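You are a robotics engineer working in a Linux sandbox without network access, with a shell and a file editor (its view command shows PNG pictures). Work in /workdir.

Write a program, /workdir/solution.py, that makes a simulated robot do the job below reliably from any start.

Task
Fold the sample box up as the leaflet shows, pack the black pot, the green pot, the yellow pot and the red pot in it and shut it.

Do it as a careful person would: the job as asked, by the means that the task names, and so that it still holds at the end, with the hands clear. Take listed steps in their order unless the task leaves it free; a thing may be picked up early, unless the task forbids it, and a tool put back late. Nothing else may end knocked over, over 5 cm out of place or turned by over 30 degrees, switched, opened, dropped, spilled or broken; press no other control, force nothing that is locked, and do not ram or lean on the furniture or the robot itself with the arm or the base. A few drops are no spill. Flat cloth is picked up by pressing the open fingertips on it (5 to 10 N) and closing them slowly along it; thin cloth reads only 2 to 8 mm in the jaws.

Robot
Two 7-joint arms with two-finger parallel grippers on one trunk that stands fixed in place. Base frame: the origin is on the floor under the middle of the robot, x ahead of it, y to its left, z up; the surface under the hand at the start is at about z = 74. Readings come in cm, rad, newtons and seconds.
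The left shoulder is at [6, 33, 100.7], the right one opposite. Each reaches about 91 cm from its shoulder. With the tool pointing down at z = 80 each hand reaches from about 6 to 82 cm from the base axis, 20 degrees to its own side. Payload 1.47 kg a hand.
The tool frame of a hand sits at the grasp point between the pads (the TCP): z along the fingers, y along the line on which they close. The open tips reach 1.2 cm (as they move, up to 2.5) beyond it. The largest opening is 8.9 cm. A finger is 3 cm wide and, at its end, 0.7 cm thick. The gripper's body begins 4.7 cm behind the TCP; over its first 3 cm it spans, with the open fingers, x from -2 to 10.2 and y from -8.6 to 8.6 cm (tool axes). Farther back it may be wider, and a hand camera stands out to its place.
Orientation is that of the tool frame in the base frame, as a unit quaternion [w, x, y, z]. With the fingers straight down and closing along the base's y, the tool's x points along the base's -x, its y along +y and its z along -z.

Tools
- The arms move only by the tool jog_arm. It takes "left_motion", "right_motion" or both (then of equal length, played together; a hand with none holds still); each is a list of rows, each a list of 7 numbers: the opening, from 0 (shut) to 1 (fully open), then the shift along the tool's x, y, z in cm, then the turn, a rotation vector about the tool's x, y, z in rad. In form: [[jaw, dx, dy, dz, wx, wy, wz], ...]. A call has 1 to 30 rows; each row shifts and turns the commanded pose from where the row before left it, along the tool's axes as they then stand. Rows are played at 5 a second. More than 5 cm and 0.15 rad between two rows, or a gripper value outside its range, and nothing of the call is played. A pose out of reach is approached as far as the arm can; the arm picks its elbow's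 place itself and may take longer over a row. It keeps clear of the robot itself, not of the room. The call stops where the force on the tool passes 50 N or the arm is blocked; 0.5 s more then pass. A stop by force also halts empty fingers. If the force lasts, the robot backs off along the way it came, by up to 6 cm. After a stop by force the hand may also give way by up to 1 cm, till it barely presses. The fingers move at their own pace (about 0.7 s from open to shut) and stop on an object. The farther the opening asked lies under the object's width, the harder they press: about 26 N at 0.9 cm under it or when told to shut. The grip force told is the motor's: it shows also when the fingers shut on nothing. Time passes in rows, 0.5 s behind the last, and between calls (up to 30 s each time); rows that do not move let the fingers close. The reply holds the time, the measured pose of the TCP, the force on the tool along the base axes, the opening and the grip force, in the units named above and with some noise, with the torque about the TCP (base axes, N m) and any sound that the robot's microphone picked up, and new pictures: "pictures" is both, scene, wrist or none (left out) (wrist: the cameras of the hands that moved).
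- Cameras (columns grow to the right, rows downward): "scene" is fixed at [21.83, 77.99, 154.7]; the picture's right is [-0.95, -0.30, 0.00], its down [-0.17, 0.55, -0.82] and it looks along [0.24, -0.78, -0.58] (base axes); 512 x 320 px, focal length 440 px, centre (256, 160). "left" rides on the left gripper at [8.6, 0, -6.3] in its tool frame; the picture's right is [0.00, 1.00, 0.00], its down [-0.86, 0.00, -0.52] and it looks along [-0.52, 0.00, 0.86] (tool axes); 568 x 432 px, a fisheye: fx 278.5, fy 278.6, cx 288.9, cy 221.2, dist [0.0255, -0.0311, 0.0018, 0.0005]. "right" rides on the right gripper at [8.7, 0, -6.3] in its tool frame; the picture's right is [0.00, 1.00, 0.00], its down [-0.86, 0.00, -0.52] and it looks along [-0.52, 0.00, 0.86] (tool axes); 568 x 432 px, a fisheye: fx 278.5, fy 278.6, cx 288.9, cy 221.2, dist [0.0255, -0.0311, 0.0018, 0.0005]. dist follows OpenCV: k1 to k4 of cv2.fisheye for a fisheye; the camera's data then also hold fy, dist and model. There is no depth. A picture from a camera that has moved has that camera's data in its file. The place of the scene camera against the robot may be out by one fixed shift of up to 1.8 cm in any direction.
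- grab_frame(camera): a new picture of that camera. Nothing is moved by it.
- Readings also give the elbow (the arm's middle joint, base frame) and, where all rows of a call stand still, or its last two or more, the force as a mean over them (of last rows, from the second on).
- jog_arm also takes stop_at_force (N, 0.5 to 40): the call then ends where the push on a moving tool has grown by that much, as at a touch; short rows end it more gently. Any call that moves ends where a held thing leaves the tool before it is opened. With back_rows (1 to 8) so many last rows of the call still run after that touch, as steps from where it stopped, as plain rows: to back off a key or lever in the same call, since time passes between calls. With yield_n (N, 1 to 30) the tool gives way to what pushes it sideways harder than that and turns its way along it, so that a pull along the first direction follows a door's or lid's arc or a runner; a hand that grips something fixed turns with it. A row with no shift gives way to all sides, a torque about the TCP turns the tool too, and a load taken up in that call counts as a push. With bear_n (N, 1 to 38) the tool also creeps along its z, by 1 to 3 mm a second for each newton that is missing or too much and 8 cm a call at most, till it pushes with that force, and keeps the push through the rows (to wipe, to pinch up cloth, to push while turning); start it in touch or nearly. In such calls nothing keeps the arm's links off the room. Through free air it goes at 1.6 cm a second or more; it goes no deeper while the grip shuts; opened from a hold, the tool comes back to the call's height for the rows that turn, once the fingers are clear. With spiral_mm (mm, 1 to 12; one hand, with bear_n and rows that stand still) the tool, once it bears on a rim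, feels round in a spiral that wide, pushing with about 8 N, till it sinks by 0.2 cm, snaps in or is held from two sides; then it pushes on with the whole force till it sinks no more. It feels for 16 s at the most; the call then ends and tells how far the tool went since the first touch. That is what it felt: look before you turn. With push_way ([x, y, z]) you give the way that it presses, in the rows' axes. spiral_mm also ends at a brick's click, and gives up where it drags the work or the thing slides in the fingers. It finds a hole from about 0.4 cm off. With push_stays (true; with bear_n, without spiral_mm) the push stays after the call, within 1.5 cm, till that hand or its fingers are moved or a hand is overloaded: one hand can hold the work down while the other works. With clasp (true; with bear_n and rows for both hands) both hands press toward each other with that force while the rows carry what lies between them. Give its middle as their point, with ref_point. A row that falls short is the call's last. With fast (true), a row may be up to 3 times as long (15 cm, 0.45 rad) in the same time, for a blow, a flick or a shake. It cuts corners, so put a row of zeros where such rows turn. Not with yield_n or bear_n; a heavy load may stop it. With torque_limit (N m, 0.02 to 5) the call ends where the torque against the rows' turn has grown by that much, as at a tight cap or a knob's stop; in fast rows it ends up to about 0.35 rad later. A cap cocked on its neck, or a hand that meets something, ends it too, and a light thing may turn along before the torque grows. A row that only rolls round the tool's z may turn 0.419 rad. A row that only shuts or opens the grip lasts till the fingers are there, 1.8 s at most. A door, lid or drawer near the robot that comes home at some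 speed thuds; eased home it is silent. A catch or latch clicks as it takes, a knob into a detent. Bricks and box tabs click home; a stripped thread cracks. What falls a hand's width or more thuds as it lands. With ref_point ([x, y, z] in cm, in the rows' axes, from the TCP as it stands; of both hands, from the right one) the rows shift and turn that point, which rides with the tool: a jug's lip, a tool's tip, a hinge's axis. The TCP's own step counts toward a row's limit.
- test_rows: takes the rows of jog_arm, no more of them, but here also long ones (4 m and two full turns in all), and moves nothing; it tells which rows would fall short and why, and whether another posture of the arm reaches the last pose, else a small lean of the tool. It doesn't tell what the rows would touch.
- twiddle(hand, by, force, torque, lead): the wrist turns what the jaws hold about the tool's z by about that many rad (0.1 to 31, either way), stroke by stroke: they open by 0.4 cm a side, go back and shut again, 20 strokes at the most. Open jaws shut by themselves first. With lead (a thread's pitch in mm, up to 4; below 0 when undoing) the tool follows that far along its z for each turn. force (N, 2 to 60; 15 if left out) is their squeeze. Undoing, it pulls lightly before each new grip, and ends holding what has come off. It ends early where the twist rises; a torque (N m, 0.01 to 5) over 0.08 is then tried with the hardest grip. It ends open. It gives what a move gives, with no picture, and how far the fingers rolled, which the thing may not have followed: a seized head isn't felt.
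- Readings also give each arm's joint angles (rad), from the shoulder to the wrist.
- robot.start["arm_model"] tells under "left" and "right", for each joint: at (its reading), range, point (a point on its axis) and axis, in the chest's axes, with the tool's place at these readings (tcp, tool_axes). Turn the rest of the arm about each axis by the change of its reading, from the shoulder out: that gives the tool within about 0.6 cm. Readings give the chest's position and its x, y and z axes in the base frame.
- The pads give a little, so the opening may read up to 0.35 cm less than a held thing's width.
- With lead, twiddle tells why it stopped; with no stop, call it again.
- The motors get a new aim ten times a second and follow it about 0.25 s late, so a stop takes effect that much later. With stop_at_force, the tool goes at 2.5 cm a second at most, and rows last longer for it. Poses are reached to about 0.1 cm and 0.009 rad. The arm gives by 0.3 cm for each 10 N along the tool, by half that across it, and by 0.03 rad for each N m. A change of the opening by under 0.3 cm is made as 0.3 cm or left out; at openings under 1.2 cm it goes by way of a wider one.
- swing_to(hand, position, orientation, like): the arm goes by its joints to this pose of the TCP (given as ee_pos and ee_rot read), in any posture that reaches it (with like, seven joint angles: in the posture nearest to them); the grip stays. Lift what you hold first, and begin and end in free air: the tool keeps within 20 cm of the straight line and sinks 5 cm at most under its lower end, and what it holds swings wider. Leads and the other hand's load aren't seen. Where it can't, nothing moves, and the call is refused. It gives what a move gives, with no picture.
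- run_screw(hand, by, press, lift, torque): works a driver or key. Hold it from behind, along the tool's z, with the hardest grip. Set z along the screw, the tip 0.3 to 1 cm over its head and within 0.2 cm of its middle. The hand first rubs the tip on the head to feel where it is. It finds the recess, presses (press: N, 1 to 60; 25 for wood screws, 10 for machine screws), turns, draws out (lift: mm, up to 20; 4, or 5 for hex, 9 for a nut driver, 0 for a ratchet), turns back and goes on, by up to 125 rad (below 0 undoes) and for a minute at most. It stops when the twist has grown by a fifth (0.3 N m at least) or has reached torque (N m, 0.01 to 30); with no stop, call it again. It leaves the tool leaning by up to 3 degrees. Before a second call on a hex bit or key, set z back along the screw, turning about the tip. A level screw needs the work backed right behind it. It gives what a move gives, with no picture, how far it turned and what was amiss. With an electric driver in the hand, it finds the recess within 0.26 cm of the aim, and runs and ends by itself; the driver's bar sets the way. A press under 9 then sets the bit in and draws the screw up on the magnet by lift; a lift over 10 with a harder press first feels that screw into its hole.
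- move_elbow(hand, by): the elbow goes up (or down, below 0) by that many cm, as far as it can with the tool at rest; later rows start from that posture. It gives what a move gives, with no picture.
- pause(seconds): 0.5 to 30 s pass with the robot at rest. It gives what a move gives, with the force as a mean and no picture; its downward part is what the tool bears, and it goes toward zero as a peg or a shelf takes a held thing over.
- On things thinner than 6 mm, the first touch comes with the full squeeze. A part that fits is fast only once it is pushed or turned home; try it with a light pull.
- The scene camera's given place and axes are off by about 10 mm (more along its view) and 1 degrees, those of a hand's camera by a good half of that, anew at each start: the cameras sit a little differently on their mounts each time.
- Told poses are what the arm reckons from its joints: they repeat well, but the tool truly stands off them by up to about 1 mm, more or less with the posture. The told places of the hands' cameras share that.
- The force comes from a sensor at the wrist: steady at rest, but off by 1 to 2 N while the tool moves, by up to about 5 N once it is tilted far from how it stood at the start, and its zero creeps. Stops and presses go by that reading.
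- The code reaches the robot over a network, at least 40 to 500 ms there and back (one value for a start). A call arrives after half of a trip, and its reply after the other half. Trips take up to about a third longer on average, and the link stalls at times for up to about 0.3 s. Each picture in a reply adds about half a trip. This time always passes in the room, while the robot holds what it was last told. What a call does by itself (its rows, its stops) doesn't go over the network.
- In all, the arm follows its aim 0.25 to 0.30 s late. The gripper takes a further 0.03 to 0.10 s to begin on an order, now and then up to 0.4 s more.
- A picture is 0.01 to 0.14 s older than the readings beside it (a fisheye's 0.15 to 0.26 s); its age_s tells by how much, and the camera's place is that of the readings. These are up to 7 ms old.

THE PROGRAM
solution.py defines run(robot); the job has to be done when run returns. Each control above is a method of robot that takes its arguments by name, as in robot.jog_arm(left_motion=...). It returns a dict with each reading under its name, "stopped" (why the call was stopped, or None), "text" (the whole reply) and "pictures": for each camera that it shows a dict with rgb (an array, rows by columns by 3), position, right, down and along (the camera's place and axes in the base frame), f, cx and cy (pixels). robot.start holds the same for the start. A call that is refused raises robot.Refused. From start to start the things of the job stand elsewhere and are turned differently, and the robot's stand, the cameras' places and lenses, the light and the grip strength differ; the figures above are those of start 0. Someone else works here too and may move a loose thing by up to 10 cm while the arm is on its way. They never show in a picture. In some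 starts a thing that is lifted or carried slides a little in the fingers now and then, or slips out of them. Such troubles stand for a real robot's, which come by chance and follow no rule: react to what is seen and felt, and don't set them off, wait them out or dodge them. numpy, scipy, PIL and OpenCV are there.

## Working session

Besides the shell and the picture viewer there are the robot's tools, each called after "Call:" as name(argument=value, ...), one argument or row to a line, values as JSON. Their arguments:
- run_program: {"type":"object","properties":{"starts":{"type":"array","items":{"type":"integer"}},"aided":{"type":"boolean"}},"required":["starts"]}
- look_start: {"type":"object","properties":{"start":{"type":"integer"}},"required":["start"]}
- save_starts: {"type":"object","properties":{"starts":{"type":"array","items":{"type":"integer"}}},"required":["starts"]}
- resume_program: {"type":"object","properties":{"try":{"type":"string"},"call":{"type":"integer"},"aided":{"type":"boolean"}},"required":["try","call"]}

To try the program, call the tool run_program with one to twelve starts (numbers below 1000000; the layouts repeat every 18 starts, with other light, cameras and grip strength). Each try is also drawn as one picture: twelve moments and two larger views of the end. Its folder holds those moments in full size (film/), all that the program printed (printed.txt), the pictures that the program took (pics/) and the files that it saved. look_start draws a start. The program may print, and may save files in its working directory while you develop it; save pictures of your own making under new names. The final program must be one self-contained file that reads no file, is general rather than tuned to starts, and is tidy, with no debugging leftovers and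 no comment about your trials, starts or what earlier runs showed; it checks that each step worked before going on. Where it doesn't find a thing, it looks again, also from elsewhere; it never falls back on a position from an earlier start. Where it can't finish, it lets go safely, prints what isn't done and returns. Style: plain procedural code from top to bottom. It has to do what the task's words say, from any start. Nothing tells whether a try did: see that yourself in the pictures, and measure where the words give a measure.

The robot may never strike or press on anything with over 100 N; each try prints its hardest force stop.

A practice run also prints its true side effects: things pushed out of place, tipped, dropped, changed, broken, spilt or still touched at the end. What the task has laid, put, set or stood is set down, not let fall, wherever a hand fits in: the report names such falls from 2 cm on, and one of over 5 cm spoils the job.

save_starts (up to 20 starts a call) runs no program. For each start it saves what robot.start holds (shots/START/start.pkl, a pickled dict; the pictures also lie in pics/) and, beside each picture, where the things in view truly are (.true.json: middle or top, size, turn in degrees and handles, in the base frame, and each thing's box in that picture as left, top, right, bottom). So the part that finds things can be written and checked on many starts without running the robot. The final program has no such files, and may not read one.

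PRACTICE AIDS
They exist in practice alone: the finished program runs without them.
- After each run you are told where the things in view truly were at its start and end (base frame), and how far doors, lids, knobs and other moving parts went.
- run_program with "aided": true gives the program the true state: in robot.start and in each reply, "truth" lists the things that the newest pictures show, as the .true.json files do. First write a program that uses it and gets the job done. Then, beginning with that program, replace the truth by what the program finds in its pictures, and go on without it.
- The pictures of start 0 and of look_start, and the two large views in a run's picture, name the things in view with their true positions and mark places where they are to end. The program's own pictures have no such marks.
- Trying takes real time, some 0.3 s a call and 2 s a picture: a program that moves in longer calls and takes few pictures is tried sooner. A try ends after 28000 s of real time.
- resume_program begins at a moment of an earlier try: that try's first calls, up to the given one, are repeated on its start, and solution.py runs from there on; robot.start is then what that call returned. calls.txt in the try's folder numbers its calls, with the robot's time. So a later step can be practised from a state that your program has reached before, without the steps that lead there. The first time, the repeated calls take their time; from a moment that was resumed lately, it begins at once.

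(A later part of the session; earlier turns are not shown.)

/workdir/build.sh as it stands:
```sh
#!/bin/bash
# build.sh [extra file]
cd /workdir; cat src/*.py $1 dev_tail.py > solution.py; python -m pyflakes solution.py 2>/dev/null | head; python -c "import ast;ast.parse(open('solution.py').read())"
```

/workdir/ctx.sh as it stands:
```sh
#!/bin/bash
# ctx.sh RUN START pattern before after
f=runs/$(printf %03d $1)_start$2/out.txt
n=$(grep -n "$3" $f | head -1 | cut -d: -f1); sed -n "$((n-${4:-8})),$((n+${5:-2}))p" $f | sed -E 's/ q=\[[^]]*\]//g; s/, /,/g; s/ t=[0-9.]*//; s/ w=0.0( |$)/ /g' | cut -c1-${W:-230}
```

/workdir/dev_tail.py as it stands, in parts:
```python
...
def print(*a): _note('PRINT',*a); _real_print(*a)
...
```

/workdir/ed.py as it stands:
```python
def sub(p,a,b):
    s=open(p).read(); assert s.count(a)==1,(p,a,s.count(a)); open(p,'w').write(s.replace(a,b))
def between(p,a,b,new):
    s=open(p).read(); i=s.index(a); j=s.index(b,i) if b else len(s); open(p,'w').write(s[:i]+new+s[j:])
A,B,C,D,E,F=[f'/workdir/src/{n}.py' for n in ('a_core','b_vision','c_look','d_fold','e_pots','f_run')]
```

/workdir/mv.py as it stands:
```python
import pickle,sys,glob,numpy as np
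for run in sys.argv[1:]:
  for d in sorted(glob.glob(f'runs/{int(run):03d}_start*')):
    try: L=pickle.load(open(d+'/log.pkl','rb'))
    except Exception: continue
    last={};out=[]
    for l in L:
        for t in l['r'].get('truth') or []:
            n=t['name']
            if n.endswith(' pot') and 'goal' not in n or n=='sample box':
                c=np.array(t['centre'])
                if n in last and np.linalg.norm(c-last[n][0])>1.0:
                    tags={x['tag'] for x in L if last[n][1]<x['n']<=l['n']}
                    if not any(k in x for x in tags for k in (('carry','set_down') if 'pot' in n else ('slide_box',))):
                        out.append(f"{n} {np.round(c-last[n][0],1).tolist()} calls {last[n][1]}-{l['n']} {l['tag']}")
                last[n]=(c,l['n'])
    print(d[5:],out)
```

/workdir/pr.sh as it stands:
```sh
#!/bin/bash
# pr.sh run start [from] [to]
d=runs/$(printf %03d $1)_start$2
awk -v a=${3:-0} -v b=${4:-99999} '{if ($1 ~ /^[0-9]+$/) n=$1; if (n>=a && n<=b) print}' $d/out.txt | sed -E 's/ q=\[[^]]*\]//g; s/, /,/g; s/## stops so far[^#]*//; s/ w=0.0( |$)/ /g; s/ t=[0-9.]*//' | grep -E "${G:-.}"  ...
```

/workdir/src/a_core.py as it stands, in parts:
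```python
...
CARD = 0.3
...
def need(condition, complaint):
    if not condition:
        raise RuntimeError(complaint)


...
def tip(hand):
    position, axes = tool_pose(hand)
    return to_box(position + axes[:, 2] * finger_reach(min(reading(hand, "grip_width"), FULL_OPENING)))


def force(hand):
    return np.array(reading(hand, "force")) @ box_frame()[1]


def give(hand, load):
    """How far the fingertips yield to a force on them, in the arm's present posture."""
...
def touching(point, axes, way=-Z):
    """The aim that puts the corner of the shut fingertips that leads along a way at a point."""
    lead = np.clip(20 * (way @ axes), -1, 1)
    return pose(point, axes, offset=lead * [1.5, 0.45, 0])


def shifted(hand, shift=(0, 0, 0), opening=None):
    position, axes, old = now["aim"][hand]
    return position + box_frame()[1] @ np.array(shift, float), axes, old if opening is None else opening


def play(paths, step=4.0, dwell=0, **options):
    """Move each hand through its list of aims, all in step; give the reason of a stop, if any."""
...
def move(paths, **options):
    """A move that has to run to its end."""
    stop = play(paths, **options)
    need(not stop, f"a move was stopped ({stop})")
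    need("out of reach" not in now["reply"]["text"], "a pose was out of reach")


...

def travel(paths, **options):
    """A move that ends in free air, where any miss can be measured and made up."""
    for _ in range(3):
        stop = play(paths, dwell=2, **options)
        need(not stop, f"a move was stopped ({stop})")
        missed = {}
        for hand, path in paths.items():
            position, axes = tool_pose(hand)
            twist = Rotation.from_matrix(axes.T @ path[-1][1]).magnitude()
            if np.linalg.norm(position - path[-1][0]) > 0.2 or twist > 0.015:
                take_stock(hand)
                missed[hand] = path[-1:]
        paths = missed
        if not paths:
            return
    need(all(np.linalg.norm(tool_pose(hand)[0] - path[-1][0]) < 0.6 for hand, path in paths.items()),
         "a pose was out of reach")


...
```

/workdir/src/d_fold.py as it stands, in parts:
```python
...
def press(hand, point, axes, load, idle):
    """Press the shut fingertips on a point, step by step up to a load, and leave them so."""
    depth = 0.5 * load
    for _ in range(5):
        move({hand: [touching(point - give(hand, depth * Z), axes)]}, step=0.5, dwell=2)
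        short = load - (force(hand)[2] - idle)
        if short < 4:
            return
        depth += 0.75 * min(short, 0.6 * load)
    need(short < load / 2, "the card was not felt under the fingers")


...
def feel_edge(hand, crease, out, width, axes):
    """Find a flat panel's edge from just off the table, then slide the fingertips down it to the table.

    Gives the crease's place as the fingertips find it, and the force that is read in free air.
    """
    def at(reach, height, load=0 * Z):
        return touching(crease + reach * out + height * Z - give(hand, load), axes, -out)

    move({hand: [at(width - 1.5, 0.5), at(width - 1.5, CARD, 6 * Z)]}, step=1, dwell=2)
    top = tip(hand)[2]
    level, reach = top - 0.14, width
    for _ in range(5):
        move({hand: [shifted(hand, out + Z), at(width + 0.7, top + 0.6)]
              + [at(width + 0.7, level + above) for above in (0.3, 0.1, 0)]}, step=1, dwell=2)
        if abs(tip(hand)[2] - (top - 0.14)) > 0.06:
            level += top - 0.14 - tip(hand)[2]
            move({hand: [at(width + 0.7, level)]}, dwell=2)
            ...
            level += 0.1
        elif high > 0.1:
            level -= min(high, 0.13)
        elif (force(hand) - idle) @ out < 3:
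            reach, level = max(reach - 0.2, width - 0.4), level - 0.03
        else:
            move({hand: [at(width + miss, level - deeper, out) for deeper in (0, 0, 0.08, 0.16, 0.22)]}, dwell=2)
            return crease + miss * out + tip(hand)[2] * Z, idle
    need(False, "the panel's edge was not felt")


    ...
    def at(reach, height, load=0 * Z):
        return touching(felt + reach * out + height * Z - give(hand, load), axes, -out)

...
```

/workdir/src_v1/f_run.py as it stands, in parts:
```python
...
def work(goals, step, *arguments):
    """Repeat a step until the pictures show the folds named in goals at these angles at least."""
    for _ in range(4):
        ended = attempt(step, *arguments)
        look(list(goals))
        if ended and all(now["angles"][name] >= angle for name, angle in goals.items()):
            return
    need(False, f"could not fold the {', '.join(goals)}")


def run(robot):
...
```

```bash
cd /workdir && for s in 36 62; do echo == $s; G='feel_edge|PRINT' W=120 ./pr.sh 69 $s | sed 's/lift_edge.feel_edge.move//' | head -n 64; done; cat t18.py | head -30
```

```text
== 36
45  | l tip=[-13.17,-0.06,0.29] e=[0.1,-0.2,0.5] F=[-1.5,-3.2,10.0] 
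46  | l tip=[-15.32,-0.01,0.04] e=[0.0,0.0,-0.1] F=[0.2,-0.3,0.1] 
47  | l tip=[-15.33,-0.01,0.12] e=[0.0,0.0,-0.1] F=[0.0,0.0,0.1] 
48  | l tip=[-14.78,-0.03,0.12] e=[-0.9,-0.2,-0.2] F=[-8.7,-0.5,1.0] 
49  | l tip=[-14.79,0.0,0.03] e=[-0.1,-0.0,-0.0] F=[-2.6,0.1,2.7] 
78  | l tip=[13.01,-0.04,0.3] e=[0.1,-0.1,0.5] F=[-1.9,-0.9,8.7] 
79  | l tip=[15.23,-0.02,0.09] e=[-0.1,0.0,-0.1] F=[0.4,-0.2,0.2] 
80  | l tip=[15.19,-0.01,0.14] e=[-0.1,-0.0,-0.1] F=[0.3,0.1,0.1] 
81  | l tip=[14.11,0.04,0.32] e=[0.1,0.0,0.3] F=[2.2,-0.7,4.4] 
82  | l tip=[15.22,-0.06,0.04] e=[-0.1,0.0,-0.1] F=[0.6,-0.2,0.6] 
83  | l tip=[15.27,-0.0,0.18] e=[-0.1,-0.0,-0.0] F=[0.1,0.0,0.3] 
84  | l tip=[14.1,0.02,0.31] e=[0.1,0.0,0.3] F=[2.1,-0.8,4.1] 
85  | l tip=[15.23,-0.06,0.04] e=[-0.1,0.0,-0.0] F=[0.4,-0.5,0.1] 
86  | l tip=[15.29,-0.03,0.17] e=[-0.0,0.0,-0.0] F=[0.1,-0.3,-0.2] 
87  | l tip=[14.65,-0.09,0.26] e=[0.6,0.2,0.3] F=[10.3,-0.0,0.4] 
88  | l tip=[15.24,-0.05,0.01] e=[-0.1,0.0,-0.1] F=[0.5,-0.2,0.8] 
89  | l tip=[15.29,-0.09,0.21] e=[-0.0,0.1,-0.0] F=[0.1,-0.1,0.0] 
90  | l tip=[14.67,-0.1,0.28] e=[0.6,0.2,0.2] F=[10.5,-0.5,0.2] 
91  | l tip=[15.23,-0.08,0.05] e=[-0.1,0.1,-0.1] F=[0.3,-0.6,0.3] 
92  | l tip=[15.29,-0.06,0.18] e=[-0.0,0.0,-0.1] F=[0.2,-0.5,0.1] 
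93  | l tip=[14.65,-0.08,0.3] e=[0.6,0.1,0.3] F=[10.2,0.7,0.1] 
PRINT fold_side: the panel's edge was not felt
104  | l tip=[13.04,-0.05,0.31] e=[0.1,-0.1,0.5] F=[-0.1,-1.0,8.6] 
105  | l tip=[15.23,-0.02,0.08] e=[-0.1,0.0,-0.1] F=[0.3,0.0,0.3] 
106  | l tip=[15.24,-0.02,0.09] e=[-0.1,0.0,-0.2] F=[0.2,-0.2,0.2] 
107  | l tip=[14.76,-0.01,0.35] e=[0.7,0.1,0.3] F=[12.0,0.4,0.2] 
108  | l tip=[15.26,0.01,0.05] e=[-0.1,-0.0,-0.1] F=[0.0,-0.3,0.2] 
109  | l tip=[15.31,-0.06,0.13] e=[-0.0,0.1,-0.1] F=[0.2,-0.1,0.1] 
110  | l tip=[14.77,-0.06,0.36] e=[0.7,0.1,0.3] F=[11.8,0.2,0.0] 
111  | l tip=[15.26,-0.04,0.03] e=[-0.1,0.0,-0.1] F=[0.4,-0.5,0.9] 
112  | l tip=[15.31,-0.01,0.16] e=[-0.0,0.0,-0.1] F=[0.1,-0.4,0.2] 
113  | l tip=[14.78,-0.02,0.36] e=[0.7,0.1,0.3] F=[11.8,0.3,0.1] 
114  | l tip=[15.27,-0.04,0.04] e=[-0.1,0.0,-0.1] F=[0.0,-0.3,0.1] 
115  | l tip=[15.23,-0.01,0.17] e=[-0.1,0.0,-0.1] F=[0.1,0.0,0.1] 
116  | l tip=[14.73,-0.05,0.36] e=[0.7,0.1,0.3] F=[11.6,1.6,0.2] 
117  | l tip=[15.26,-0.01,0.03] e=[-0.1,0.0,-0.1] F=[-0.1,-0.1,0.1] 
118  | l tip=[15.29,-0.11,0.18] e=[-0.1,0.1,-0.1] F=[0.0,-0.2,-0.3] 
119  | l tip=[14.76,-0.11,0.32] e=[0.7,0.2,0.3] F=[11.9,0.4,-0.5] 
PRINT fold_side: the panel's edge was not felt
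131  | l tip=[13.15,0.11,0.3] e=[0.2,-0.2,0.5] F=[1.0,-0.4,7.1] 
132  | l tip=[15.35,0.08,0.13] e=[0.0,-0.1,-0.0] F=[0.3,-0.3,0.0] 
133  | l tip=[14.79,0.18,0.4] e=[0.7,-0.1,0.5] F=[11.9,0.0,0.6] 
134  | l tip=[15.37,0.15,0.03] e=[0.0,-0.1,-0.0] F=[1.3,-0.7,1.1] 
135  | l tip=[15.31,0.16,0.06] e=[-0.0,-0.2,-0.1] F=[0.3,-0.3,0.1] 
136  | l tip=[14.75,0.12,0.17] e=[0.7,-0.0,0.2] F=[10.9,-0.5,0.0] 
137  | l tip=[14.77,0.17,0.04] e=[0.1,-0.1,0.1] F=[2.0,-1.3,3.7] 
196  | l tip=[-0.08,-19.22,0.33] e=[0.1,0.0,0.3] F=[-1.7,-1.3,7.3] 
197  | l tip=[0.01,-21.49,0.3] e=[0.0,0.1,0.1] F=[0.7,-0.3,-0.4] 
198  | l tip=[0.0,-21.47,0.19] e=[0.0,0.1,0.1] F=[0.5,-0.4,-0.1] 
199  | l tip=[0.06,-20.7,0.2] e=[0.1,0.5,0.1] F=[0.7,-8.1,-0.2] 
200  | l tip=[0.01,-20.72,0.03] e=[0.0,0.1,0.2] F=[-0.2,-1.4,3.3] 
242  | r tip=[-12.08,22.99,0.33] e=[0.1,0.1,0.3] F=[-2.5,2.8,8.8] 
243  | r tip=[-14.22,22.86,0.27] e=[-0.0,0.1,0.1] F=[-0.4,0.2,0.2] 
244  | r tip=[-14.2,22.86,0.13] e=[-0.0,0.1,0.0] F=[-0.6,0.1,0.0] 
245  | r tip=[-13.49,22.97,0.11] e=[-0.6,-0.1,-0.1] F=[-9.0,0.4,2.3] 
246  | r tip=[-13.49,22.93,0.06] e=[-0.1,0.0,0.1] F=[-3.7,2.5,3.8] 
261  | r tip=[11.98,22.91,0.35] e=[0.2,0.1,0.5] F=[-1.6,0.4,8.0] 
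262  | r tip=[14.18,22.96,0.2] e=[-0.0,0.0,-0.0] F=[-0.6,-0.1,0.2] 
263  | r tip=[13.41,22.9,0.29] e=[0.5,0.1,0.3] F=[9.1,-0.9,0.2] 
264  | r tip=[13.41,22.98,0.06] e=[0.1,0.0,0.1] F=[2.0,0.5,2.6] 
280  | r tip=[0.04,34.35,0.33] e=[0.2,0.1,0.4] F=[-2.9,0.1,11.1] 
281  | r tip=[-0.01,36.58,0.07] e=[-0.0,0.0,-0.1] F=[-0.4,0.1,0.3] 
282  | r tip=[0.03,36.6,0.14] e=[0.0,0.0,-0.2] F=[-0.5,0.1,0.2] 
283  | r tip=[0.04,35.9,0.18] e=[0.0,-0.5,-0.1] F=[-0.3,9.7,0.8] 
== 62
43  | r tip=[-13.21,-0.18,0.29] e=[0.1,-0.1,0.3] F=[-0.6,-1.4,5.9] 
44  | r tip=[-15.36,-0.02,0.23] e=[-0.0,-0.0,0.1] F=[0.6,0.3,0.0] 
45  | r tip=[-15.34,-0.07,0.19] e=[0.0,-0.1,0.1] F=[0.4,0.3,0.0] 
46  | r tip=[-14.8,-0.08,0.12] e=[-0.8,-0.0,-0.1] F=[-11.6,-2.0,3.7] 
47  | r tip=[-14.79,-0.03,0.01] e=[-0.1,-0.0,0.1] F=[-2.2,0.4,2.3] 
76  | r tip=[13.02,0.07,0.28] e=[0.1,0.2,0.5] F=[-2.0,-0.3,8.9] 
77  | r tip=[15.25,0.1,0.13] e=[-0.1,0.1,-0.0] F=[0.1,0.5,0.3] 
78  | r tip=[14.62,0.07,0.2] e=[0.6,-0.0,0.3] F=[9.0,0.8,0.3] 
79  | r tip=[14.63,0.07,0.05] e=[0.1,0.0,0.2] F=[2.6,0.9,1.5] 
140  | r tip=[-0.28,-19.31,0.26] e=[-0.1,-0.1,0.3] F=[-1.6,0.4,7.1] 
141  | r tip=[-0.15,-21.45,0.17] e=[-0.1,-0.0,0.0] F=[-0.1,0.8,0.8] 
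142  | r tip=[-0.18,-20.74,0.17] e=[-0.2,-0.6,0.0] F=[0.0,-7.7,0.9] 
143  | r tip=[-0.16,-20.72,-0.02] e=[-0.2,-0.0,0.1] F=[-2.4,-0.5,5.9] 
190  | l tip=[-12.16,23.03,0.28] e=[-0.0,-0.1,0.3] F=[-3.4,0.9,9.0] 
191  | l tip=[-14.28,22.96,0.08] e=[-0.1,-0.0,-0.1] F=[-1.0,-0.0,0.6] 
192  | l tip=[-14.27,22.96,0.09] e=[-0.1,-0.0,-0.1] F=[-1.1,-0.1,0.5] 
193  | l tip=[-13.5,22.97,0.12] e=[-0.6,0.1,-0.2] F=[-10.4,1.3,3.5] 
194  | l tip=[-13.55,22.97,0.02] e=[-0.1,-0.0,0.0] F=[-3.1,0.8,5.9] 
211  | l tip=[11.88,23.1,0.32] e=[0.1,0.0,0.5] F=[-0.9,0.4,6.2] 
212  | l tip=[14.06,23.11,0.27] e=[-0.1,0.1,0.1] F=[-1.1,-0.0,0.6] 
213  | l tip=[14.11,23.08,0.16] e=[-0.1,0.1,0.1] F=[-1.1,-0.0,0.8] 
214  | l tip=[13.46,23.16,0.32] e=[0.5,0.2,0.5] F=[9.1,0.4,0.7] 
215  | l tip=[14.09,23.12,0.04] e=[-0.1,0.1,0.1] F=[-1.2,0.3,0.7] 
216  | l tip=[14.12,23.1,0.17] e=[-0.1,0.1,0.1] F=[-1.2,0.5,0.5] 
217  | l tip=[13.07,23.12,0.32] e=[0.2,0.1,0.4] F=[0.9,1.1,4.8] 
218  | l tip=[14.1,23.08,0.1] e=[-0.1,0.1,0.1] F=[-1.1,0.3,0.8] 
219  | l tip=[14.15,23.1,0.14] e=[-0.1,0.1,0.1] F=[-1.2,0.4,1.2] 
220  | l tip=[13.44,23.12,0.34] e=[0.5,0.1,0.5] F=[9.2,0.3,1.0] 
221  | l tip=[14.04,23.09,0.06] e=[-0.2,0.1,0.1] F=[-1.1,0.4,1.1] 
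222  | l tip=[14.07,23.08,0.17] e=[-0.1,0.1,0.1] F=[-1.1,0.5,1.0] 
223  | l tip=[13.45,23.16,0.34] e=[0.5,0.2,0.5] F=[9.2,0.5,0.8] 
224  | l tip=[14.13,23.12,0.05] e=[-0.1,0.1,0.1] F=[-1.1,0.3,1.0] 
225  | l tip=[14.08,23.07,0.19] e=[-0.1,0.1,0.1] F=[-0.7,0.4,1.1] 
226  | l tip=[13.47,23.13,0.36] e=[0.5,0.2,0.5] F=[9.4,-0.1,0.8] 
PRINT fold_wing: the panel's edge was not felt
237  | l tip=[11.88,23.01,0.33] e=[0.1,-0.0,0.5] F=[-2.1,1.3,8.1] 
238  | l tip=[14.14,22.9,0.27] e=[-0.1,-0.1,0.1] F=[-1.3,0.5,0.4] 
239  | l tip=[14.13,22.87,0.15] e=[-0.1,-0.1,0.0] F=[-1.5,0.4,0.6] 
240  | l tip=[13.44,22.99,0.21] e=[0.5,0.0,0.3] F=[7.3,-0.0,0.8] 
241  | l tip=[13.45,22.95,0.06] e=[0.1,-0.0,0.2] F=[1.8,0.6,2.2] 
257  | l tip=[-0.01,34.36,0.29] e=[0.2,-0.1,0.3] F=[-1.1,0.3,7.0] 
258  | l tip=[-0.01,36.55,0.21] e=[-0.0,-0.1,0.1] F=[-0.9,0.6,0.8] 
259  | l tip=[0.04,35.97,0.19] e=[0.0,0.6,0.0] F=[-1.3,11.6,0.6] 
260  | l tip=[0.07,35.99,0.01] e=[0.1,0.1,0.1] F=[-1.7,3.7,2.7] 
PRINT The box is folded,packed and shut.
import re,glob,sys,numpy as np
rows=[]
for run in sys.argv[1:]:
  for d in sorted(glob.glob(f'runs/{int(run):03d}_start*')):
    L=[l for l in open(d+'/out.txt').read().split('\n')]
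    def P(l):
        g=lambda k:np.array(eval(re.search(k+r'=(\[[^\]]*\])',l).group(1)))
        return g('tip'),g(' e'),g('F')
    top=None
    for i,l in enumerate(L):
        if 'hold_down.press' in l: hold=P(l)[2][2]
        if 'feel_edge' in l and 'feel_edge' not in L[i-1]: top=P(l)
        if '.lift_edge.move' in l and 'feel_edge' in L[i-1]:
            f=P(L[i-1]);a=P(l);b=P(L[i+1])
            t=a[0]; k=('N' if t[0]<-10 else 'F' if t[0]>10 else '')+('wing' if abs(t[0])>10 and t[1]>15 else 'side' if abs(t[0])>10 else 'flap' if t[1]>0 else 'front')
            ok=np.linalg.norm(b[2][:2])>2.5
            rows.append((k,ok,d[5:],round(top[0][2],2),top[2][2],round(f[0][2]-top[0][2],2),round(a[0][2]-top[0][2],2),a[1][2],round(np.linalg.norm(a[2][:2]),1),a[2][2],round(np.linalg.norm(b[2]),1),hold))
import collections
for k in sorted(set(r[0] for r in rows)):
    R=[r for r in rows if r[0]==k]; G=np.array([r[3:] for r in R if r[1]],float)
    print(k,len(R),'ok',len(G),'mean',np.round(G.mean(0),2),'min',G.min(0),'max',G.max(0))
    for r in R:
        if not r[1]: print('   ',r[2],*[float(x) for x in r[3:]])
```

```bash
cd /workdir && cat > t19.py <<'EOF'
import re,glob,sys,numpy as np,collections
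R=collections.defaultdict(list)
for run in sys.argv[1:]:
  for d in sorted(glob.glob(f'runs/{int(run):03d}_start*')):
    L=[l for l in open(d+'/out.txt').read().split('\n')]
    def P(l):
        g=lambda k:np.array(eval(re.search(k+r'=(\[[^\]]*\])',l).group(1)))
        return g('tip'),g(' e'),g('F')
    top=None
    for i,l in enumerate(L):
        if 'feel_edge.move' not in l or 'tip=' not in l: continue
        if 'feel_edge' not in L[i-1]: top=P(l); continue
        t,e,F=P(l); p=P(L[i-1])
        k=('N' if t[0]<-10 else 'F' if t[0]>10 else '')+('wing' if abs(t[0])>10 and t[1]>15 else 'side' if abs(t[0])>10 else 'flap' if t[1]>0 else 'front')
        out=np.array([np.sign(t[0]),0,0]) if abs(t[0])>10 else np.array([0,np.sign(t[1]),0])
        if (p[0]-t)@out>0.25 and (p[0]-top[0])@out>1.9:
            push=F-p[2]
            kind='over' if push[2]>max(2,push@out) else 'none' if push@out<3 else 'ok'
            R[k].append((kind,round(p[0][2]-top[0][2],2),round((t-top[0])@out,2),round(push@out,1),round(push[2],1)))
for k,v in sorted(R.items()):
    print(k,collections.Counter(x[0] for x in v))
    for kind in ('ok','over','none'):
        G=np.array([x[1:] for x in v if x[0]==kind],float)
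        if len(G): print('   ',kind,'free dz',np.percentile(G[:,0],[0,25,50,75,100]).round(2),'pos',G[:,1].min(),G[:,1].max(),'Fx',G[:,2].min(),G[:,2].max(),'Fz',G[:,3].min(),G[:,3].max())
EOF
python t19.py 69; ./ctx.sh 69 53 'STOP' 14 30
```

```text
Fside Counter({'ok': 25, 'over': 2})
    ok free dz [-0.24 -0.19 -0.15 -0.13 -0.09] pos 1.44 1.74 Fx 7.5 11.9 Fz -0.3 0.6
    over free dz [-0.16 -0.15 -0.14 -0.13 -0.12] pos 1.09 1.1 Fx 1.9 2.0 Fz 3.8 4.3
Fwing Counter({'ok': 45, 'over': 8})
    ok free dz [-0.26 -0.18 -0.15 -0.13 -0.08] pos 1.36 1.68 Fx 5.8 12.7 Fz -1.9 1.1
    over free dz [-0.16 -0.14 -0.12 -0.11 -0.08] pos 1.13 1.19 Fx 1.9 2.8 Fz 3.1 4.9
Nside Counter({'ok': 12})
    ok free dz [-0.25 -0.17 -0.14 -0.1  -0.08] pos 1.31 1.67 Fx 8.6 14.4 Fz 0.8 4.4
Nwing Counter({'ok': 12})
    ok free dz [-0.21 -0.19 -0.16 -0.11 -0.08] pos 1.27 1.59 Fx 6.2 13.4 Fz 0.6 3.9
flap Counter({'ok': 11})
    ok free dz [-0.19 -0.17 -0.13 -0.1  -0.08] pos 1.29 1.67 Fx 5.8 13.8 Fz -0.2 2.1
front Counter({'ok': 13})
    ok free dz [-0.18 -0.15 -0.14 -0.13 -0.09] pos 1.3 1.65 Fx 6.6 14.6 Fz -0.5 3.0sed: invalid option -- '3'
Usage: sed [OPTION]... {script-only-if-no-other-script} [input-file]...

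  -n, --quiet, --silent
                 suppress automatic printing of pattern space
      --debug
                 annotate program execution
  -e script, --expression=script
                 add the script to the commands to be executed
  -f script-file, --file=script-file
                 add the contents of script-file to the commands to be executed
  --follow-symlinks
                 follow symlinks when processing in place
  -i[SUFFIX], --in-place[=SUFFIX]
                 edit files in place (makes backup if SUFFIX supplied)
  -l N, --line-length=N
                 specify the desired line-wrap length for the 'l' command
  --posix
                 disable all GNU extensions.
  -E, -r, --regexp-extended
                 use extended regular expressions in the script
                 (for portability use POSIX -E).
  -s, --separate
                 consider files as separate rather than as a single,
                 continuous long stream.
      --sandbox
                 operate in sandbox mode (disable e/r/w commands).
  -u, --unbuffered
                 load minimal amounts of data from the input files and flush
                 the output buffers more often
  -z, --null-data
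                 separate lines by NUL characters
      --help     display this help and exit
      --version  output version information and exit

If no -e, --expression, -f, or --file option is given, then the first
non-option argument is taken as the sed script to interpret.  All
remaining arguments are names of input files; if no input files are
specified, then the standard input is read.

GNU sed home page: <https://www.gnu.org/software/sed/>.
General help using GNU software: <https://www.gnu.org/gethelp/>.
```

```bash
cd /workdir && n=$(grep -n 'passed its limit' runs/069_start53/out.txt | head -1 | cut -d' ' -f1 | cut -d: -f2); echo $n; W=210 ./pr.sh 69 53 $((n-22)) $((n+48)) | grep -v 'go_to_look'
```

```text
146
124 fold_ears.come_down.move | l tip=[11.83,-9.62,1.06] e=[0.0,-0.1,0.2] F=[0.1,-0.2,-0.1] 
125 attempt.fold_ears.move | l tip=[5.63,-5.14,0.98] e=[-0.0,-0.1,0.1] F=[-0.6,-0.1,0.6] 
126 attempt.fold_ears.move | l tip=[5.01,-10.27,0.99] e=[-0.0,-0.1,0.1] F=[0.0,-0.2,-0.3] 
127 attempt.fold_ears.move | l tip=[5.0,-10.27,7.46] e=[-0.0,-0.1,0.1] F=[0.1,-0.3,-0.2] 
128 fold_ears.come_down.travel | l tip=[-11.8,-9.65,9.12] e=[-0.0,-0.1,0.0] F=[0.1,-0.2,0.0] 
129 fold_ears.come_down.move | l tip=[-11.77,-9.46,1.05] e=[0.0,-0.3,0.1] F=[0.0,-0.2,0.0] 
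130 attempt.fold_ears.move | l tip=[-5.58,-5.02,1.06] e=[0.1,-0.2,0.2] F=[0.6,-1.0,-0.3] 
131 attempt.fold_ears.move | l tip=[-4.98,-10.22,1.07] e=[0.1,-0.2,0.2] F=[-0.1,-0.2,-0.1] 
132 attempt.fold_ears.move | l tip=[-5.05,-10.21,7.54] e=[-0.0,-0.2,0.1] F=[-0.1,-0.2,-0.1] 
133 fold_ears.square_side.move | l tip=[-10.96,-5.83,7.62] e=[0.0,-0.2,0.1] F=[0.0,0.0,0.2] 
134 fold_ears.square_side.move | l tip=[11.0,-5.84,7.61] e=[-0.0,-0.2,0.1] F=[-0.2,-0.5,0.1] 
137 work.look.snap TRUE sR=87 eRF=91 eLF=92 eRB=91 box=[39.2,5.8],-180.0
138 work.look.snap TRUE sR=87 eRF=91 eLF=92 eRB=91 box=[39.2,5.8],-180.0
   FIT [39.25,6.03,0.26] 498 0.96 ns=87 nfe=91 nbe=90 fs=87 ffe=91 fbe=90 1.2s 
139 hold_down.come_down.travel | r tip=[0.01,2.54,9.15] e=[0.0,0.0,-0.1] F=[0.0,-0.1,0.3] 
140 hold_down.come_down.move | r tip=[-0.04,2.51,1.98] e=[-0.0,0.1,-0.0] F=[-0.1,-0.1,0.4] 
141 hold_down.press.move | r tip=[-0.21,2.66,0.77] e=[0.2,0.3,0.9] F=[-2.7,1.7,18.3] 
142 hold_down.press.move | r tip=[-0.21,2.66,0.77] e=[0.4,0.5,1.5] F=[-2.2,1.3,26.5] 
143 raise_front.come_down.travel | l tip=[-0.05,-18.88,9.21] e=[-0.1,-0.2,0.2] F=[-0.2,-0.0,0.0] 
144 raise_front.come_down.travel | l tip=[0.06,-19.16,9.04] e=[0.0,0.1,-0.0] F=[-0.2,0.1,0.0] 
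145 raise_front.come_down.move | l tip=[0.02,-19.1,2.2] e=[0.0,0.0,-0.0] F=[-0.3,-0.1,-0.1] 
146 lift_edge.feel_edge.move | l tip=[-0.09,-19.24,0.3] e=[0.1,0.0,0.3] F=[-0.2,0.1,0.2] STOP stopped in row 4 (left hand): the force on the tool passed its limit at 50 N (the readings are from after the 
PRINT fold_front: a move was stopped (stopped in row 4 (left hand): the force on the tool passed its limit at 50 N (the readings are from after the stop); the commanded pose is now the measured one)
147 work.attempt.let_go | l tip=[-0.06,-19.25,10.95] e=[0.0,0.0,-0.1] F=[-0.2,-0.1,-0.1] 
148 work.attempt.let_go | r tip=[-0.2,2.69,10.91] e=[0.0,0.0,-0.1] F=[-0.1,0.3,0.4] 
150 work.look.snap TRUE sR=87 eRF=91 eLF=92 eRB=91 box=[39.2,5.8],-180.0
151 work.look.snap TRUE sR=87 eRF=91 eLF=92 eRB=91 box=[39.2,5.8],-180.0
   FIT [39.27,6.01,0.26] 492 0.96 fw=3 iw=-6 ns=86 nfe=92 nbe=89 fs=87 ffe=91 fbe=90 1.2s 
152 hold_down.come_down.travel | r tip=[0.01,2.55,9.05] e=[0.0,0.1,-0.1] F=[-0.1,-0.0,0.4] 
153 hold_down.come_down.move | r tip=[-0.04,2.5,1.89] e=[-0.0,0.1,-0.1] F=[0.0,0.0,0.4] 
154 hold_down.press.move | r tip=[-0.16,2.7,0.76] e=[0.2,0.2,0.9] F=[-3.9,3.8,20.3] 
155 hold_down.press.move | r tip=[-0.16,2.7,0.75] e=[0.4,0.4,1.4] F=[-3.1,2.3,27.5] 
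156 raise_front.come_down.travel | l tip=[-0.01,-19.1,9.07] e=[-0.0,-0.0,0.0] F=[-0.2,0.1,0.0] 
157 raise_front.come_down.move | l tip=[-0.01,-19.04,2.2] e=[-0.0,-0.1,-0.0] F=[-0.1,0.1,0.1] 
158 lift_edge.feel_edge.move | l tip=[-0.07,-19.18,0.28] e=[0.1,-0.0,0.2] F=[-1.2,-1.1,7.4] 
159 lift_edge.feel_edge.move | l tip=[-0.0,-21.33,0.1] e=[-0.0,-0.1,-0.0] F=[-0.2,-0.0,0.1] 
160 lift_edge.feel_edge.move | l tip=[-0.05,-20.68,0.15] e=[-0.1,0.4,0.0] F=[-0.3,-9.9,-0.1] 
161 lift_edge.feel_edge.move | l tip=[-0.0,-20.69,-0.0] e=[-0.0,0.1,0.1] F=[-1.3,-2.9,2.6] 
162 raise_front.lift_edge.move | l tip=[-0.04,-20.66,0.03] e=[-0.1,0.8,0.0] F=[-0.1,-19.7,0.1] 
163 raise_front.lift_edge.move | l tip=[-0.02,-18.55,4.07] e=[0.2,0.5,0.6] F=[-3.8,-16.1,16.8] 
164 raise_front.lift_edge.move | l tip=[0.01,-21.13,3.49] e=[0.0,-0.0,0.0] F=[-0.1,0.3,-0.4] 
165 fold_front.raise_front.move | l tip=[-0.04,-20.97,0.69] e=[-0.0,-0.1,-0.0] F=[-0.1,-0.2,0.1] 
166 fold_front.raise_front.move | l tip=[0.06,-6.57,6.0] e=[0.2,-0.3,0.6] F=[-2.7,-0.1,11.6] 
167 fold_front.raise_front.move | l tip=[-0.0,-16.42,7.98] e=[-0.0,-0.1,-0.0] F=[-0.3,0.3,-0.1] 
168 fold_front.roll_front.travel | l tip=[3.99,-18.11,17.16] e=[-0.0,0.0,-0.0] F=[-0.1,-0.7,-0.3] w=7.51
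169 roll_front.straighten.swing | l tip=[4.02,-18.13,17.23] e=[0.0,0.0,0.0] F=[-0.5,-1.1,-0.5] w=7.51
170 roll_front.come_down.travel | l tip=[3.87,-18.0,10.07] e=[-0.1,-0.1,0.0] F=[0.0,-0.9,-0.3] w=7.51
171 roll_front.come_down.move | l tip=[3.94,-17.98,5.19] e=[-0.1,-0.1,-0.0] F=[-0.2,-0.7,-0.2] w=7.51
172 fold_front.roll_front.squeeze | l tip=[3.94,-10.01,5.82] e=[-0.1,-0.1,0.0] F=[-0.1,-1.5,1.6] w=7.55
173 fold_front.roll_front.squeeze | l tip=[3.9,-7.0,4.81] e=[-0.1,-0.1,0.0] F=[0.2,-1.5,2.6] w=4.37
174 fold_front.roll_front.squeeze | l tip=[3.88,-6.83,3.36] e=[-0.1,-0.1,0.1] F=[0.4,-0.6,1.9] w=4.37
175 fold_front.roll_front.squeeze | l tip=[3.9,-6.87,1.89] e=[-0.1,-0.2,-0.0] F=[-0.3,2.0,0.4] w=3.77
176 fold_front.roll_front.squeeze | l tip=[3.91,-7.18,1.05] e=[-0.1,-0.4,-0.1] F=[-0.3,0.5,-0.6] w=2.92 STOP stopped in row 5 (left hand): the held thing left the tool; the commanded pose is now the measured on
177 roll_front.squeeze.move | l tip=[3.97,-7.27,1.14] e=[-0.0,-0.2,0.0] F=[-0.2,1.1,-0.4] w=2.85 | r tip=[-0.1,2.82,0.84] e=[0.5,0.3,1.5] F=[-0.6,0.8,3.2] STOP stopped in row 4 (left hand): the held thing left 
PRINT fold_front: a move was stopped (stopped in row 4 (left hand): the held thing left the tool; the commanded pose is now the measured one)
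178 work.attempt.let_go | l tip=[4.13,-7.33,1.65] e=[0.0,0.0,0.0] F=[0.1,-1.4,-0.4] w=6.51
179 work.attempt.let_go | l tip=[4.16,-7.31,10.99] e=[0.0,0.0,0.0] F=[-0.4,-0.8,-0.8] w=6.51
180 work.attempt.let_go | r tip=[-0.1,2.83,10.93] e=[-0.0,-0.0,-0.1] F=[-0.0,0.2,0.2] 
182 work.look.snap TRUE sR=87 eRF=89 eLF=89 eRB=91 fw=52 wt=11 iw=76 box=[39.3,5.9],-180.0
183 work.look.snap TRUE sR=87 eRF=89 eLF=89 eRB=91 fw=52 wt=11 iw=76 box=[39.3,5.9],-180.0
   FIT [39.39,6.12,0.53] 502 0.99 fw=52 wt=27 iw=58 ns=86 nfe=92 nbe=88 fs=87 ffe=91 fbe=90 1.5s 
184 hold_down.come_down.travel | r tip=[0.0,2.61,9.07] e=[0.0,-0.0,-0.1] F=[-0.1,0.3,0.2] 
185 hold_down.come_down.move | r tip=[0.01,2.5,1.94] e=[0.0,0.1,-0.1] F=[0.1,0.1,0.2] 
186 hold_down.press.move | r tip=[-0.18,2.68,0.8] e=[0.2,0.2,0.9] F=[-2.8,2.2,18.3] 
187 hold_down.press.move | r tip=[-0.19,2.68,0.79] e=[0.5,0.4,1.5] F=[-2.0,1.4,26.2] 
188 hold_down.press.move | r tip=[-0.19,2.68,0.8] e=[0.5,0.5,1.7] F=[-2.3,0.9,29.5] 
189 fold_front.roll_front.travel | l tip=[4.08,-18.11,17.25] e=[0.1,0.0,0.1] F=[-0.1,-0.6,-0.4] w=7.51
190 roll_front.straighten.swing | l tip=[4.0,-18.13,17.25] e=[-0.0,0.0,0.1] F=[-0.3,-0.6,-0.4] w=7.51
191 roll_front.come_down.travel | l tip=[3.92,-18.06,9.96] e=[-0.1,-0.0,-0.1] F=[0.0,-0.6,-0.4] w=7.51
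192 roll_front.come_down.move | l tip=[3.95,-17.98,5.15] e=[-0.0,-0.1,-0.0] F=[-0.1,-0.7,-0.2] w=7.51
193 fold_front.roll_front.squeeze | l tip=[3.93,-9.99,5.72] e=[-0.1,-0.1,-0.0] F=[-0.1,-1.2,-0.2] w=7.36
194 fold_front.roll_front.squeeze | l tip=[4.0,-7.03,4.81] e=[-0.0,-0.1,0.0] F=[1.1,-2.0,1.1] w=4.44
```

```bash
cd /workdir && W=200 ./ctx.sh 69 68 'PRINT pack_pot' 8 3; python mv.py 69 2>&1 | tail -n 30; grep -c feel_edge runs/069_start55/out.txt; G='FIT' W=160 ./pr.sh 69 55 | tail -n 32
```

```text
284 pack_pots.look_for_pots.snap TRUE sR=89 eRF=90 eLF=90 fw=89 wt=88 iw=91 flap=66 wR=94 wL=92 box=[49.0,-5.7],0.0
   FIT [49.0,-5.69,0.3] 429 0.99 fw=89 wt=90 iw=90 bw=31 flap=66 ns=88 nw=92 nfe=92 nbe=90 fs=88 fw=94 ffe=91 fbe=88 1.0s 
285 pack_pot.pick_pot.travel | r tip=[-1.98,-20.19,23.87] e=[0.0,-0.2,-0.1] F=[0.4,0.3,0.2] 
286 pack_pot.pick_pot.travel | r tip=[-1.98,-19.99,24.09] e=[0.0,0.0,0.1] F=[0.0,0.0,0.2] 
287 pack_pot.pick_pot.travel | l tip=[22.18,25.51,9.98] e=[-0.0,0.0,-0.1] F=[0.0,0.1,0.0] w=6.01
288 pack_pot.pick_pot.snap TRUE eRF=90 eLF=90 eRB=91 fw=89 wt=88 iw=91 flap=66 wR=94 box=[49.0,-5.7],0.0
289 pack_pot.pick_pot.move | l tip=[22.22,25.62,3.95] e=[-0.0,-0.0,-0.1] F=[-0.2,0.4,-0.1] w=6.01
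290 pack_pot.pick_pot.move | l tip=[22.27,25.6,3.05] e=[0.0,-0.0,2.0] F=[-0.5,-0.1,0.6] w=6.01 STOP stopped in row 5 (left hand): the force on the tool changed by as much as was asked; the commanded p
PRINT pack_pot: a move was stopped (stopped in row 5 (left hand): the force on the tool changed by as much as was asked; the commanded pose now lies on the row's line,as far along as the tool got)
291 pack_pots.attempt.let_go | r tip=[-1.98,-19.99,24.02] e=[0.0,0.0,-0.0] F=[0.4,0.2,0.3] 
292 pack_pots.attempt.let_go | l tip=[22.21,25.61,3.11] e=[-0.0,0.0,-0.1] F=[-0.2,0.2,0.0] w=6.51
293 pack_pots.attempt.let_go | l tip=[22.19,25.61,10.97] e=[-0.0,0.0,-0.1] F=[-0.2,0.2,0.0] w=6.51
069_start36 []
069_start39 []
069_start49 ['black pot [-6.4, 1.3, 0.0] calls 23-24 put_aside.pick_pot.move']
069_start53 ['green pot [-0.3, 7.1, 0.0] calls 319-320 pack_pot.pick_pot.move']
069_start55 []
069_start58 []
069_start62 []
069_start64 []
069_start65 []
069_start68 ['green pot [-1.1, 5.0, 0.0] calls 288-289 pack_pot.pick_pot.move']
069_start69 ['green pot [-4.3, -5.8, 0.0] calls 275-276 pack_pot.pick_pot.move']
069_start74 []
27
   FIT [34.87,-13.76,-5.59] 444 1.0  0.4s 
   FIT [34.74,-13.72,-5.82] 532 1.0 fs=86 ffe=-12 fbe=-11 0.6s 
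   FIT [34.72,-13.76,-5.9] 437 0.97 fs=87 ffe=-13 fbe=-12 0.5s 
   FIT [39.3,-10.01,0.03] 460 0.98 fs=88 ffe=-12 fbe=-12 0.7s 
   FIT [39.3,-10.03,0.03] 485 0.98 fs=88 ffe=-12 fbe=-12 0.5s 
   FIT [39.21,-8.04,0.09] 426 0.98 fs=88 ffe=-12 fbe=-12 1.0s 
   FIT [39.13,-8.03,-0.04] 428 0.98 fs=88 ffe=-12 fbe=-12 0.5s 
   FIT [39.31,-8.0,-0.18] 448 0.97 fs=88 ffe=-12 fbe=-12 0.6s 
   FIT [39.26,-7.98,0.04] 431 0.98 fs=88 ffe=-12 fbe=-12 0.9s 
   FIT [39.25,-7.96,-0.06] 465 0.99 fs=87 ffe=-12 fbe=-12 1.0s 
   FIT [39.26,-7.99,0.21] 452 0.98 fs=88 ffe=-12 fbe=-12 0.8s 
   FIT [39.18,-8.12,0.24] 433 0.98 fs=88 ffe=-12 fbe=-12 0.9s 
   FIT [39.18,-8.1,0.51] 447 0.98 fs=88 ffe=-12 fbe=-12 0.6s 
   FIT [39.53,-8.13,1.14] 561 1.0 ns=88 nfe=-13 nbe=-12 fs=86 ffe=-12 fbe=-11 0.8s 
   FIT [39.5,-8.18,1.01] 482 0.99 ns=88 nfe=-12 nbe=-12 fs=87 ffe=-12 fbe=-12 0.5s 
   FIT [38.95,-8.01,0.07] 454 0.97 ns=88 nfe=-12 nbe=-12 fs=87 ffe=-12 fbe=-12 0.6s 
   FIT [39.04,-7.93,0.28] 549 1.0 ns=88 nfe=-13 nbe=89 fs=87 ffe=-11 fbe=90 0.6s 
   FIT [39.05,-7.96,0.25] 515 0.97 ns=88 nfe=91 nbe=89 fs=87 ffe=91 fbe=90 1.0s 
   FIT [39.11,-8.04,0.4] 487 0.96 fw=89 wt=90 iw=90 ns=89 nfe=91 nbe=87 fs=88 ffe=91 fbe=90 0.9s 
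   FIT [39.06,-7.92,-0.27] 498 0.98 fw=89 wt=90 iw=90 ns=89 nw=95 nfe=91 nbe=88 fs=88 ffe=91 fbe=90 0.8s 
   FIT [39.08,-7.99,-0.25] 472 0.99 fw=89 wt=90 iw=90 ns=88 nw=96 nfe=91 nbe=89 fs=90 ffe=91 fbe=90 1.3s 
   FIT [39.02,-7.98,0.2] 468 1.0 fw=89 wt=90 iw=90 ns=88 nw=95 nfe=91 nbe=89 fs=90 ffe=91 fbe=90 1.1s 
   FIT [38.99,-7.89,0.31] 491 0.97 fw=89 wt=90 iw=90 ns=89 nw=95 nfe=91 nbe=87 fs=88 fw=93 ffe=91 fbe=90 0.9s 
   FIT [39.0,-7.9,0.29] 448 0.98 fw=89 wt=90 iw=90 flap=67 ns=89 nw=95 nfe=91 nbe=86 fs=88 fw=93 ffe=91 fbe=89 0.7s 
   FIT [39.14,-7.82,0.33] 426 0.99 fw=89 wt=90 iw=90 bw=33 lid=-3 flap=68 ns=89 nw=95 nfe=91 nbe=86 fs=89 fw=93 ffe=91 fbe=89 0.8s 
   FIT [39.1,-7.86,0.22] 407 1.0 fw=89 wt=90 iw=90 bw=31 flap=65 ns=88 nw=97 nfe=91 nbe=87 fs=88 fw=94 ffe=91 fbe=89 0.9s 
   FIT [39.09,-7.89,0.24] 418 1.0 fw=89 wt=90 iw=90 bw=31 flap=65 ns=88 nw=97 nfe=91 nbe=87 fs=89 fw=94 ffe=91 fbe=89 1.1s 
   FIT [39.07,-7.9,0.2] 431 1.0 fw=89 wt=90 iw=90 bw=31 flap=65 ns=88 nw=97 nfe=91 nbe=87 fs=89 fw=93 ffe=91 fbe=89 1.3s 
   FIT [39.09,-7.88,0.21] 403 1.0 fw=89 wt=90 iw=90 bw=31 flap=65 ns=88 nw=97 nfe=91 nbe=88 fs=89 fw=94 ffe=91 fbe=89 1.2s 
   FIT [39.09,-7.85,0.21] 403 0.99 fw=89 wt=90 iw=90 bw=31 flap=65 ns=88 nw=97 nfe=91 nbe=87 fs=89 fw=94 ffe=91 fbe=89 0.9s 
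   FIT [39.12,-7.82,0.3] 425 0.99 fw=89 wt=90 iw=90 bw=33 lid=-4 flap=68 ns=89 nw=95 nfe=91 nbe=86 fs=89 fw=93 ffe=91 fbe=89 1.3s 
   FIT [39.11,-7.82,0.1] 386 0.98 fw=89 wt=90 iw=90 bw=88 lid=89 flap=90 ns=89 nw=95 nfe=91 nbe=85 fs=89 fw=93 ffe=91 fbe=89 0.7s 
```

```bash
cd /workdir && cat > /tmp/e2.py <<'EOF'
exec(open('/workdir/ed.py').read())
between(D,'''    move({hand: [at(width - 1.5, 0.5), at''','''    need(False, "the panel's edge was not felt")''','''    descent = [at(width - 1.5, height) for height in (1.0, 0.7, 0.5, 0.35)]
    move({hand: descent + [at(width - 1.5, CARD, load * Z) for load in (3, 6)]}, step=1, dwell=2)
    top, reach = tip(hand)[2], width
    wanted = level = top - 0.15 - 0.03 * out[0]
    for _ in range(6):
        move({hand: [shifted(hand, out + Z), at(width + 0.7, top + 0.6)]
              + [at(width + 0.7, level + above) for above in (0.45, 0.25, 0.1, 0)]}, step=1, dwell=2)
        if abs(tip(hand)[2] - wanted) > 0.06:
            level += wanted - tip(hand)[2]
            move({hand: [at(width + 0.7, level)]}, dwell=2)
        idle = force(hand)
        move({hand: [at(reach + 0.2, level)] + [at(reach - 0.2, level, load * out) for load in (0, 3, 6)]},
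             step=0.5, dwell=2)
        miss, push = (tip(hand) - crease) @ out - 1.5 - width, force(hand) - idle
        stuck_on_table, over_the_edge = miss > 0.4, push[2] > max(2, push @ out)
        if not stuck_on_table and not over_the_edge:
            if push @ out > 3:
                move({hand: [at(width + miss, level - down, out) for down in (0, 0, 0.08, 0.16, 0.22)]}, dwell=2)
                return crease + miss * out + tip(hand)[2] * Z, idle
            reach = max(reach - 0.2, width - 0.4)
        wanted = np.clip(wanted + (0.06 if stuck_on_table else -0.05), top - 0.26, top - 0.08)
''')
between(A,'''    stop = play(paths, **options)
    if stop:
        need("held thing"''','''

def travel''','''    for _ in range(4):
        stop = play(paths, **options)
        if not stop:
            return
        need("held thing" in stop, f"a move was stopped ({stop})")
        paths = ends
    need(False, "the card kept slipping between the fingers")
''')
sub(D,'''move({hand: [touching(point - give(hand, depth * Z), axes)]}, step=0.5, dwell=2)''','''move({hand: [touching(point - give(hand, depth * Z), axes)]}, step=0.35, dwell=2)''')
EOF
python /tmp/e2.py && sed -n '/^def feel_edge/,/^def lift_edge/p' src/d_fold.py
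```

```text
def feel_edge(hand, crease, out, width, axes):
    """Find a flat panel's edge from just off the table, then slide the fingertips down it to the table.

    Gives the crease's place as the fingertips find it, and the force that is read in free air.
    """
    def at(reach, height, load=0 * Z):
        return touching(crease + reach * out + height * Z - give(hand, load), axes, -out)

    descent = [at(width - 1.5, height) for height in (1.0, 0.7, 0.5, 0.35)]
    move({hand: descent + [at(width - 1.5, CARD, load * Z) for load in (3, 6)]}, step=1, dwell=2)
    top, reach = tip(hand)[2], width
    wanted = level = top - 0.15 - 0.03 * out[0]
    for _ in range(6):
        move({hand: [shifted(hand, out + Z), at(width + 0.7, top + 0.6)]
              + [at(width + 0.7, level + above) for above in (0.45, 0.25, 0.1, 0)]}, step=1, dwell=2)
        if abs(tip(hand)[2] - wanted) > 0.06:
            level += wanted - tip(hand)[2]
            move({hand: [at(width + 0.7, level)]}, dwell=2)
        idle = force(hand)
        move({hand: [at(reach + 0.2, level)] + [at(reach - 0.2, level, load * out) for load in (0, 3, 6)]},
             step=0.5, dwell=2)
        miss, push = (tip(hand) - crease) @ out - 1.5 - width, force(hand) - idle
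        stuck_on_table, over_the_edge = miss > 0.4, push[2] > max(2, push @ out)
        if not stuck_on_table and not over_the_edge:
            if push @ out > 3:
                move({hand: [at(width + miss, level - down, out) for down in (0, 0, 0.08, 0.16, 0.22)]}, dwell=2)
                return crease + miss * out + tip(hand)[2] * Z, idle
            reach = max(reach - 0.2, width - 0.4)
        wanted = np.clip(wanted + (0.06 if stuck_on_table else -0.05), top - 0.26, top - 0.08)
    need(False, "the panel's edge was not felt")


def lift_edge(hand, crease, out, width, axes):
```

```bash
cd /workdir && cat > /tmp/e3.py <<'EOF'
exec(open('/workdir/ed.py').read())
sub(D,'''        wanted = np.clip(wanted + (0.06 if stuck_on_table else -0.05), top - 0.26, top - 0.08)
''','''        change = 0.06 if stuck_on_table or wanted < top - 0.26 else -0.05
        wanted, level = wanted + change, level + change
''')
EOF
python /tmp/e3.py && ./build.sh
```

```text
(no output)
```

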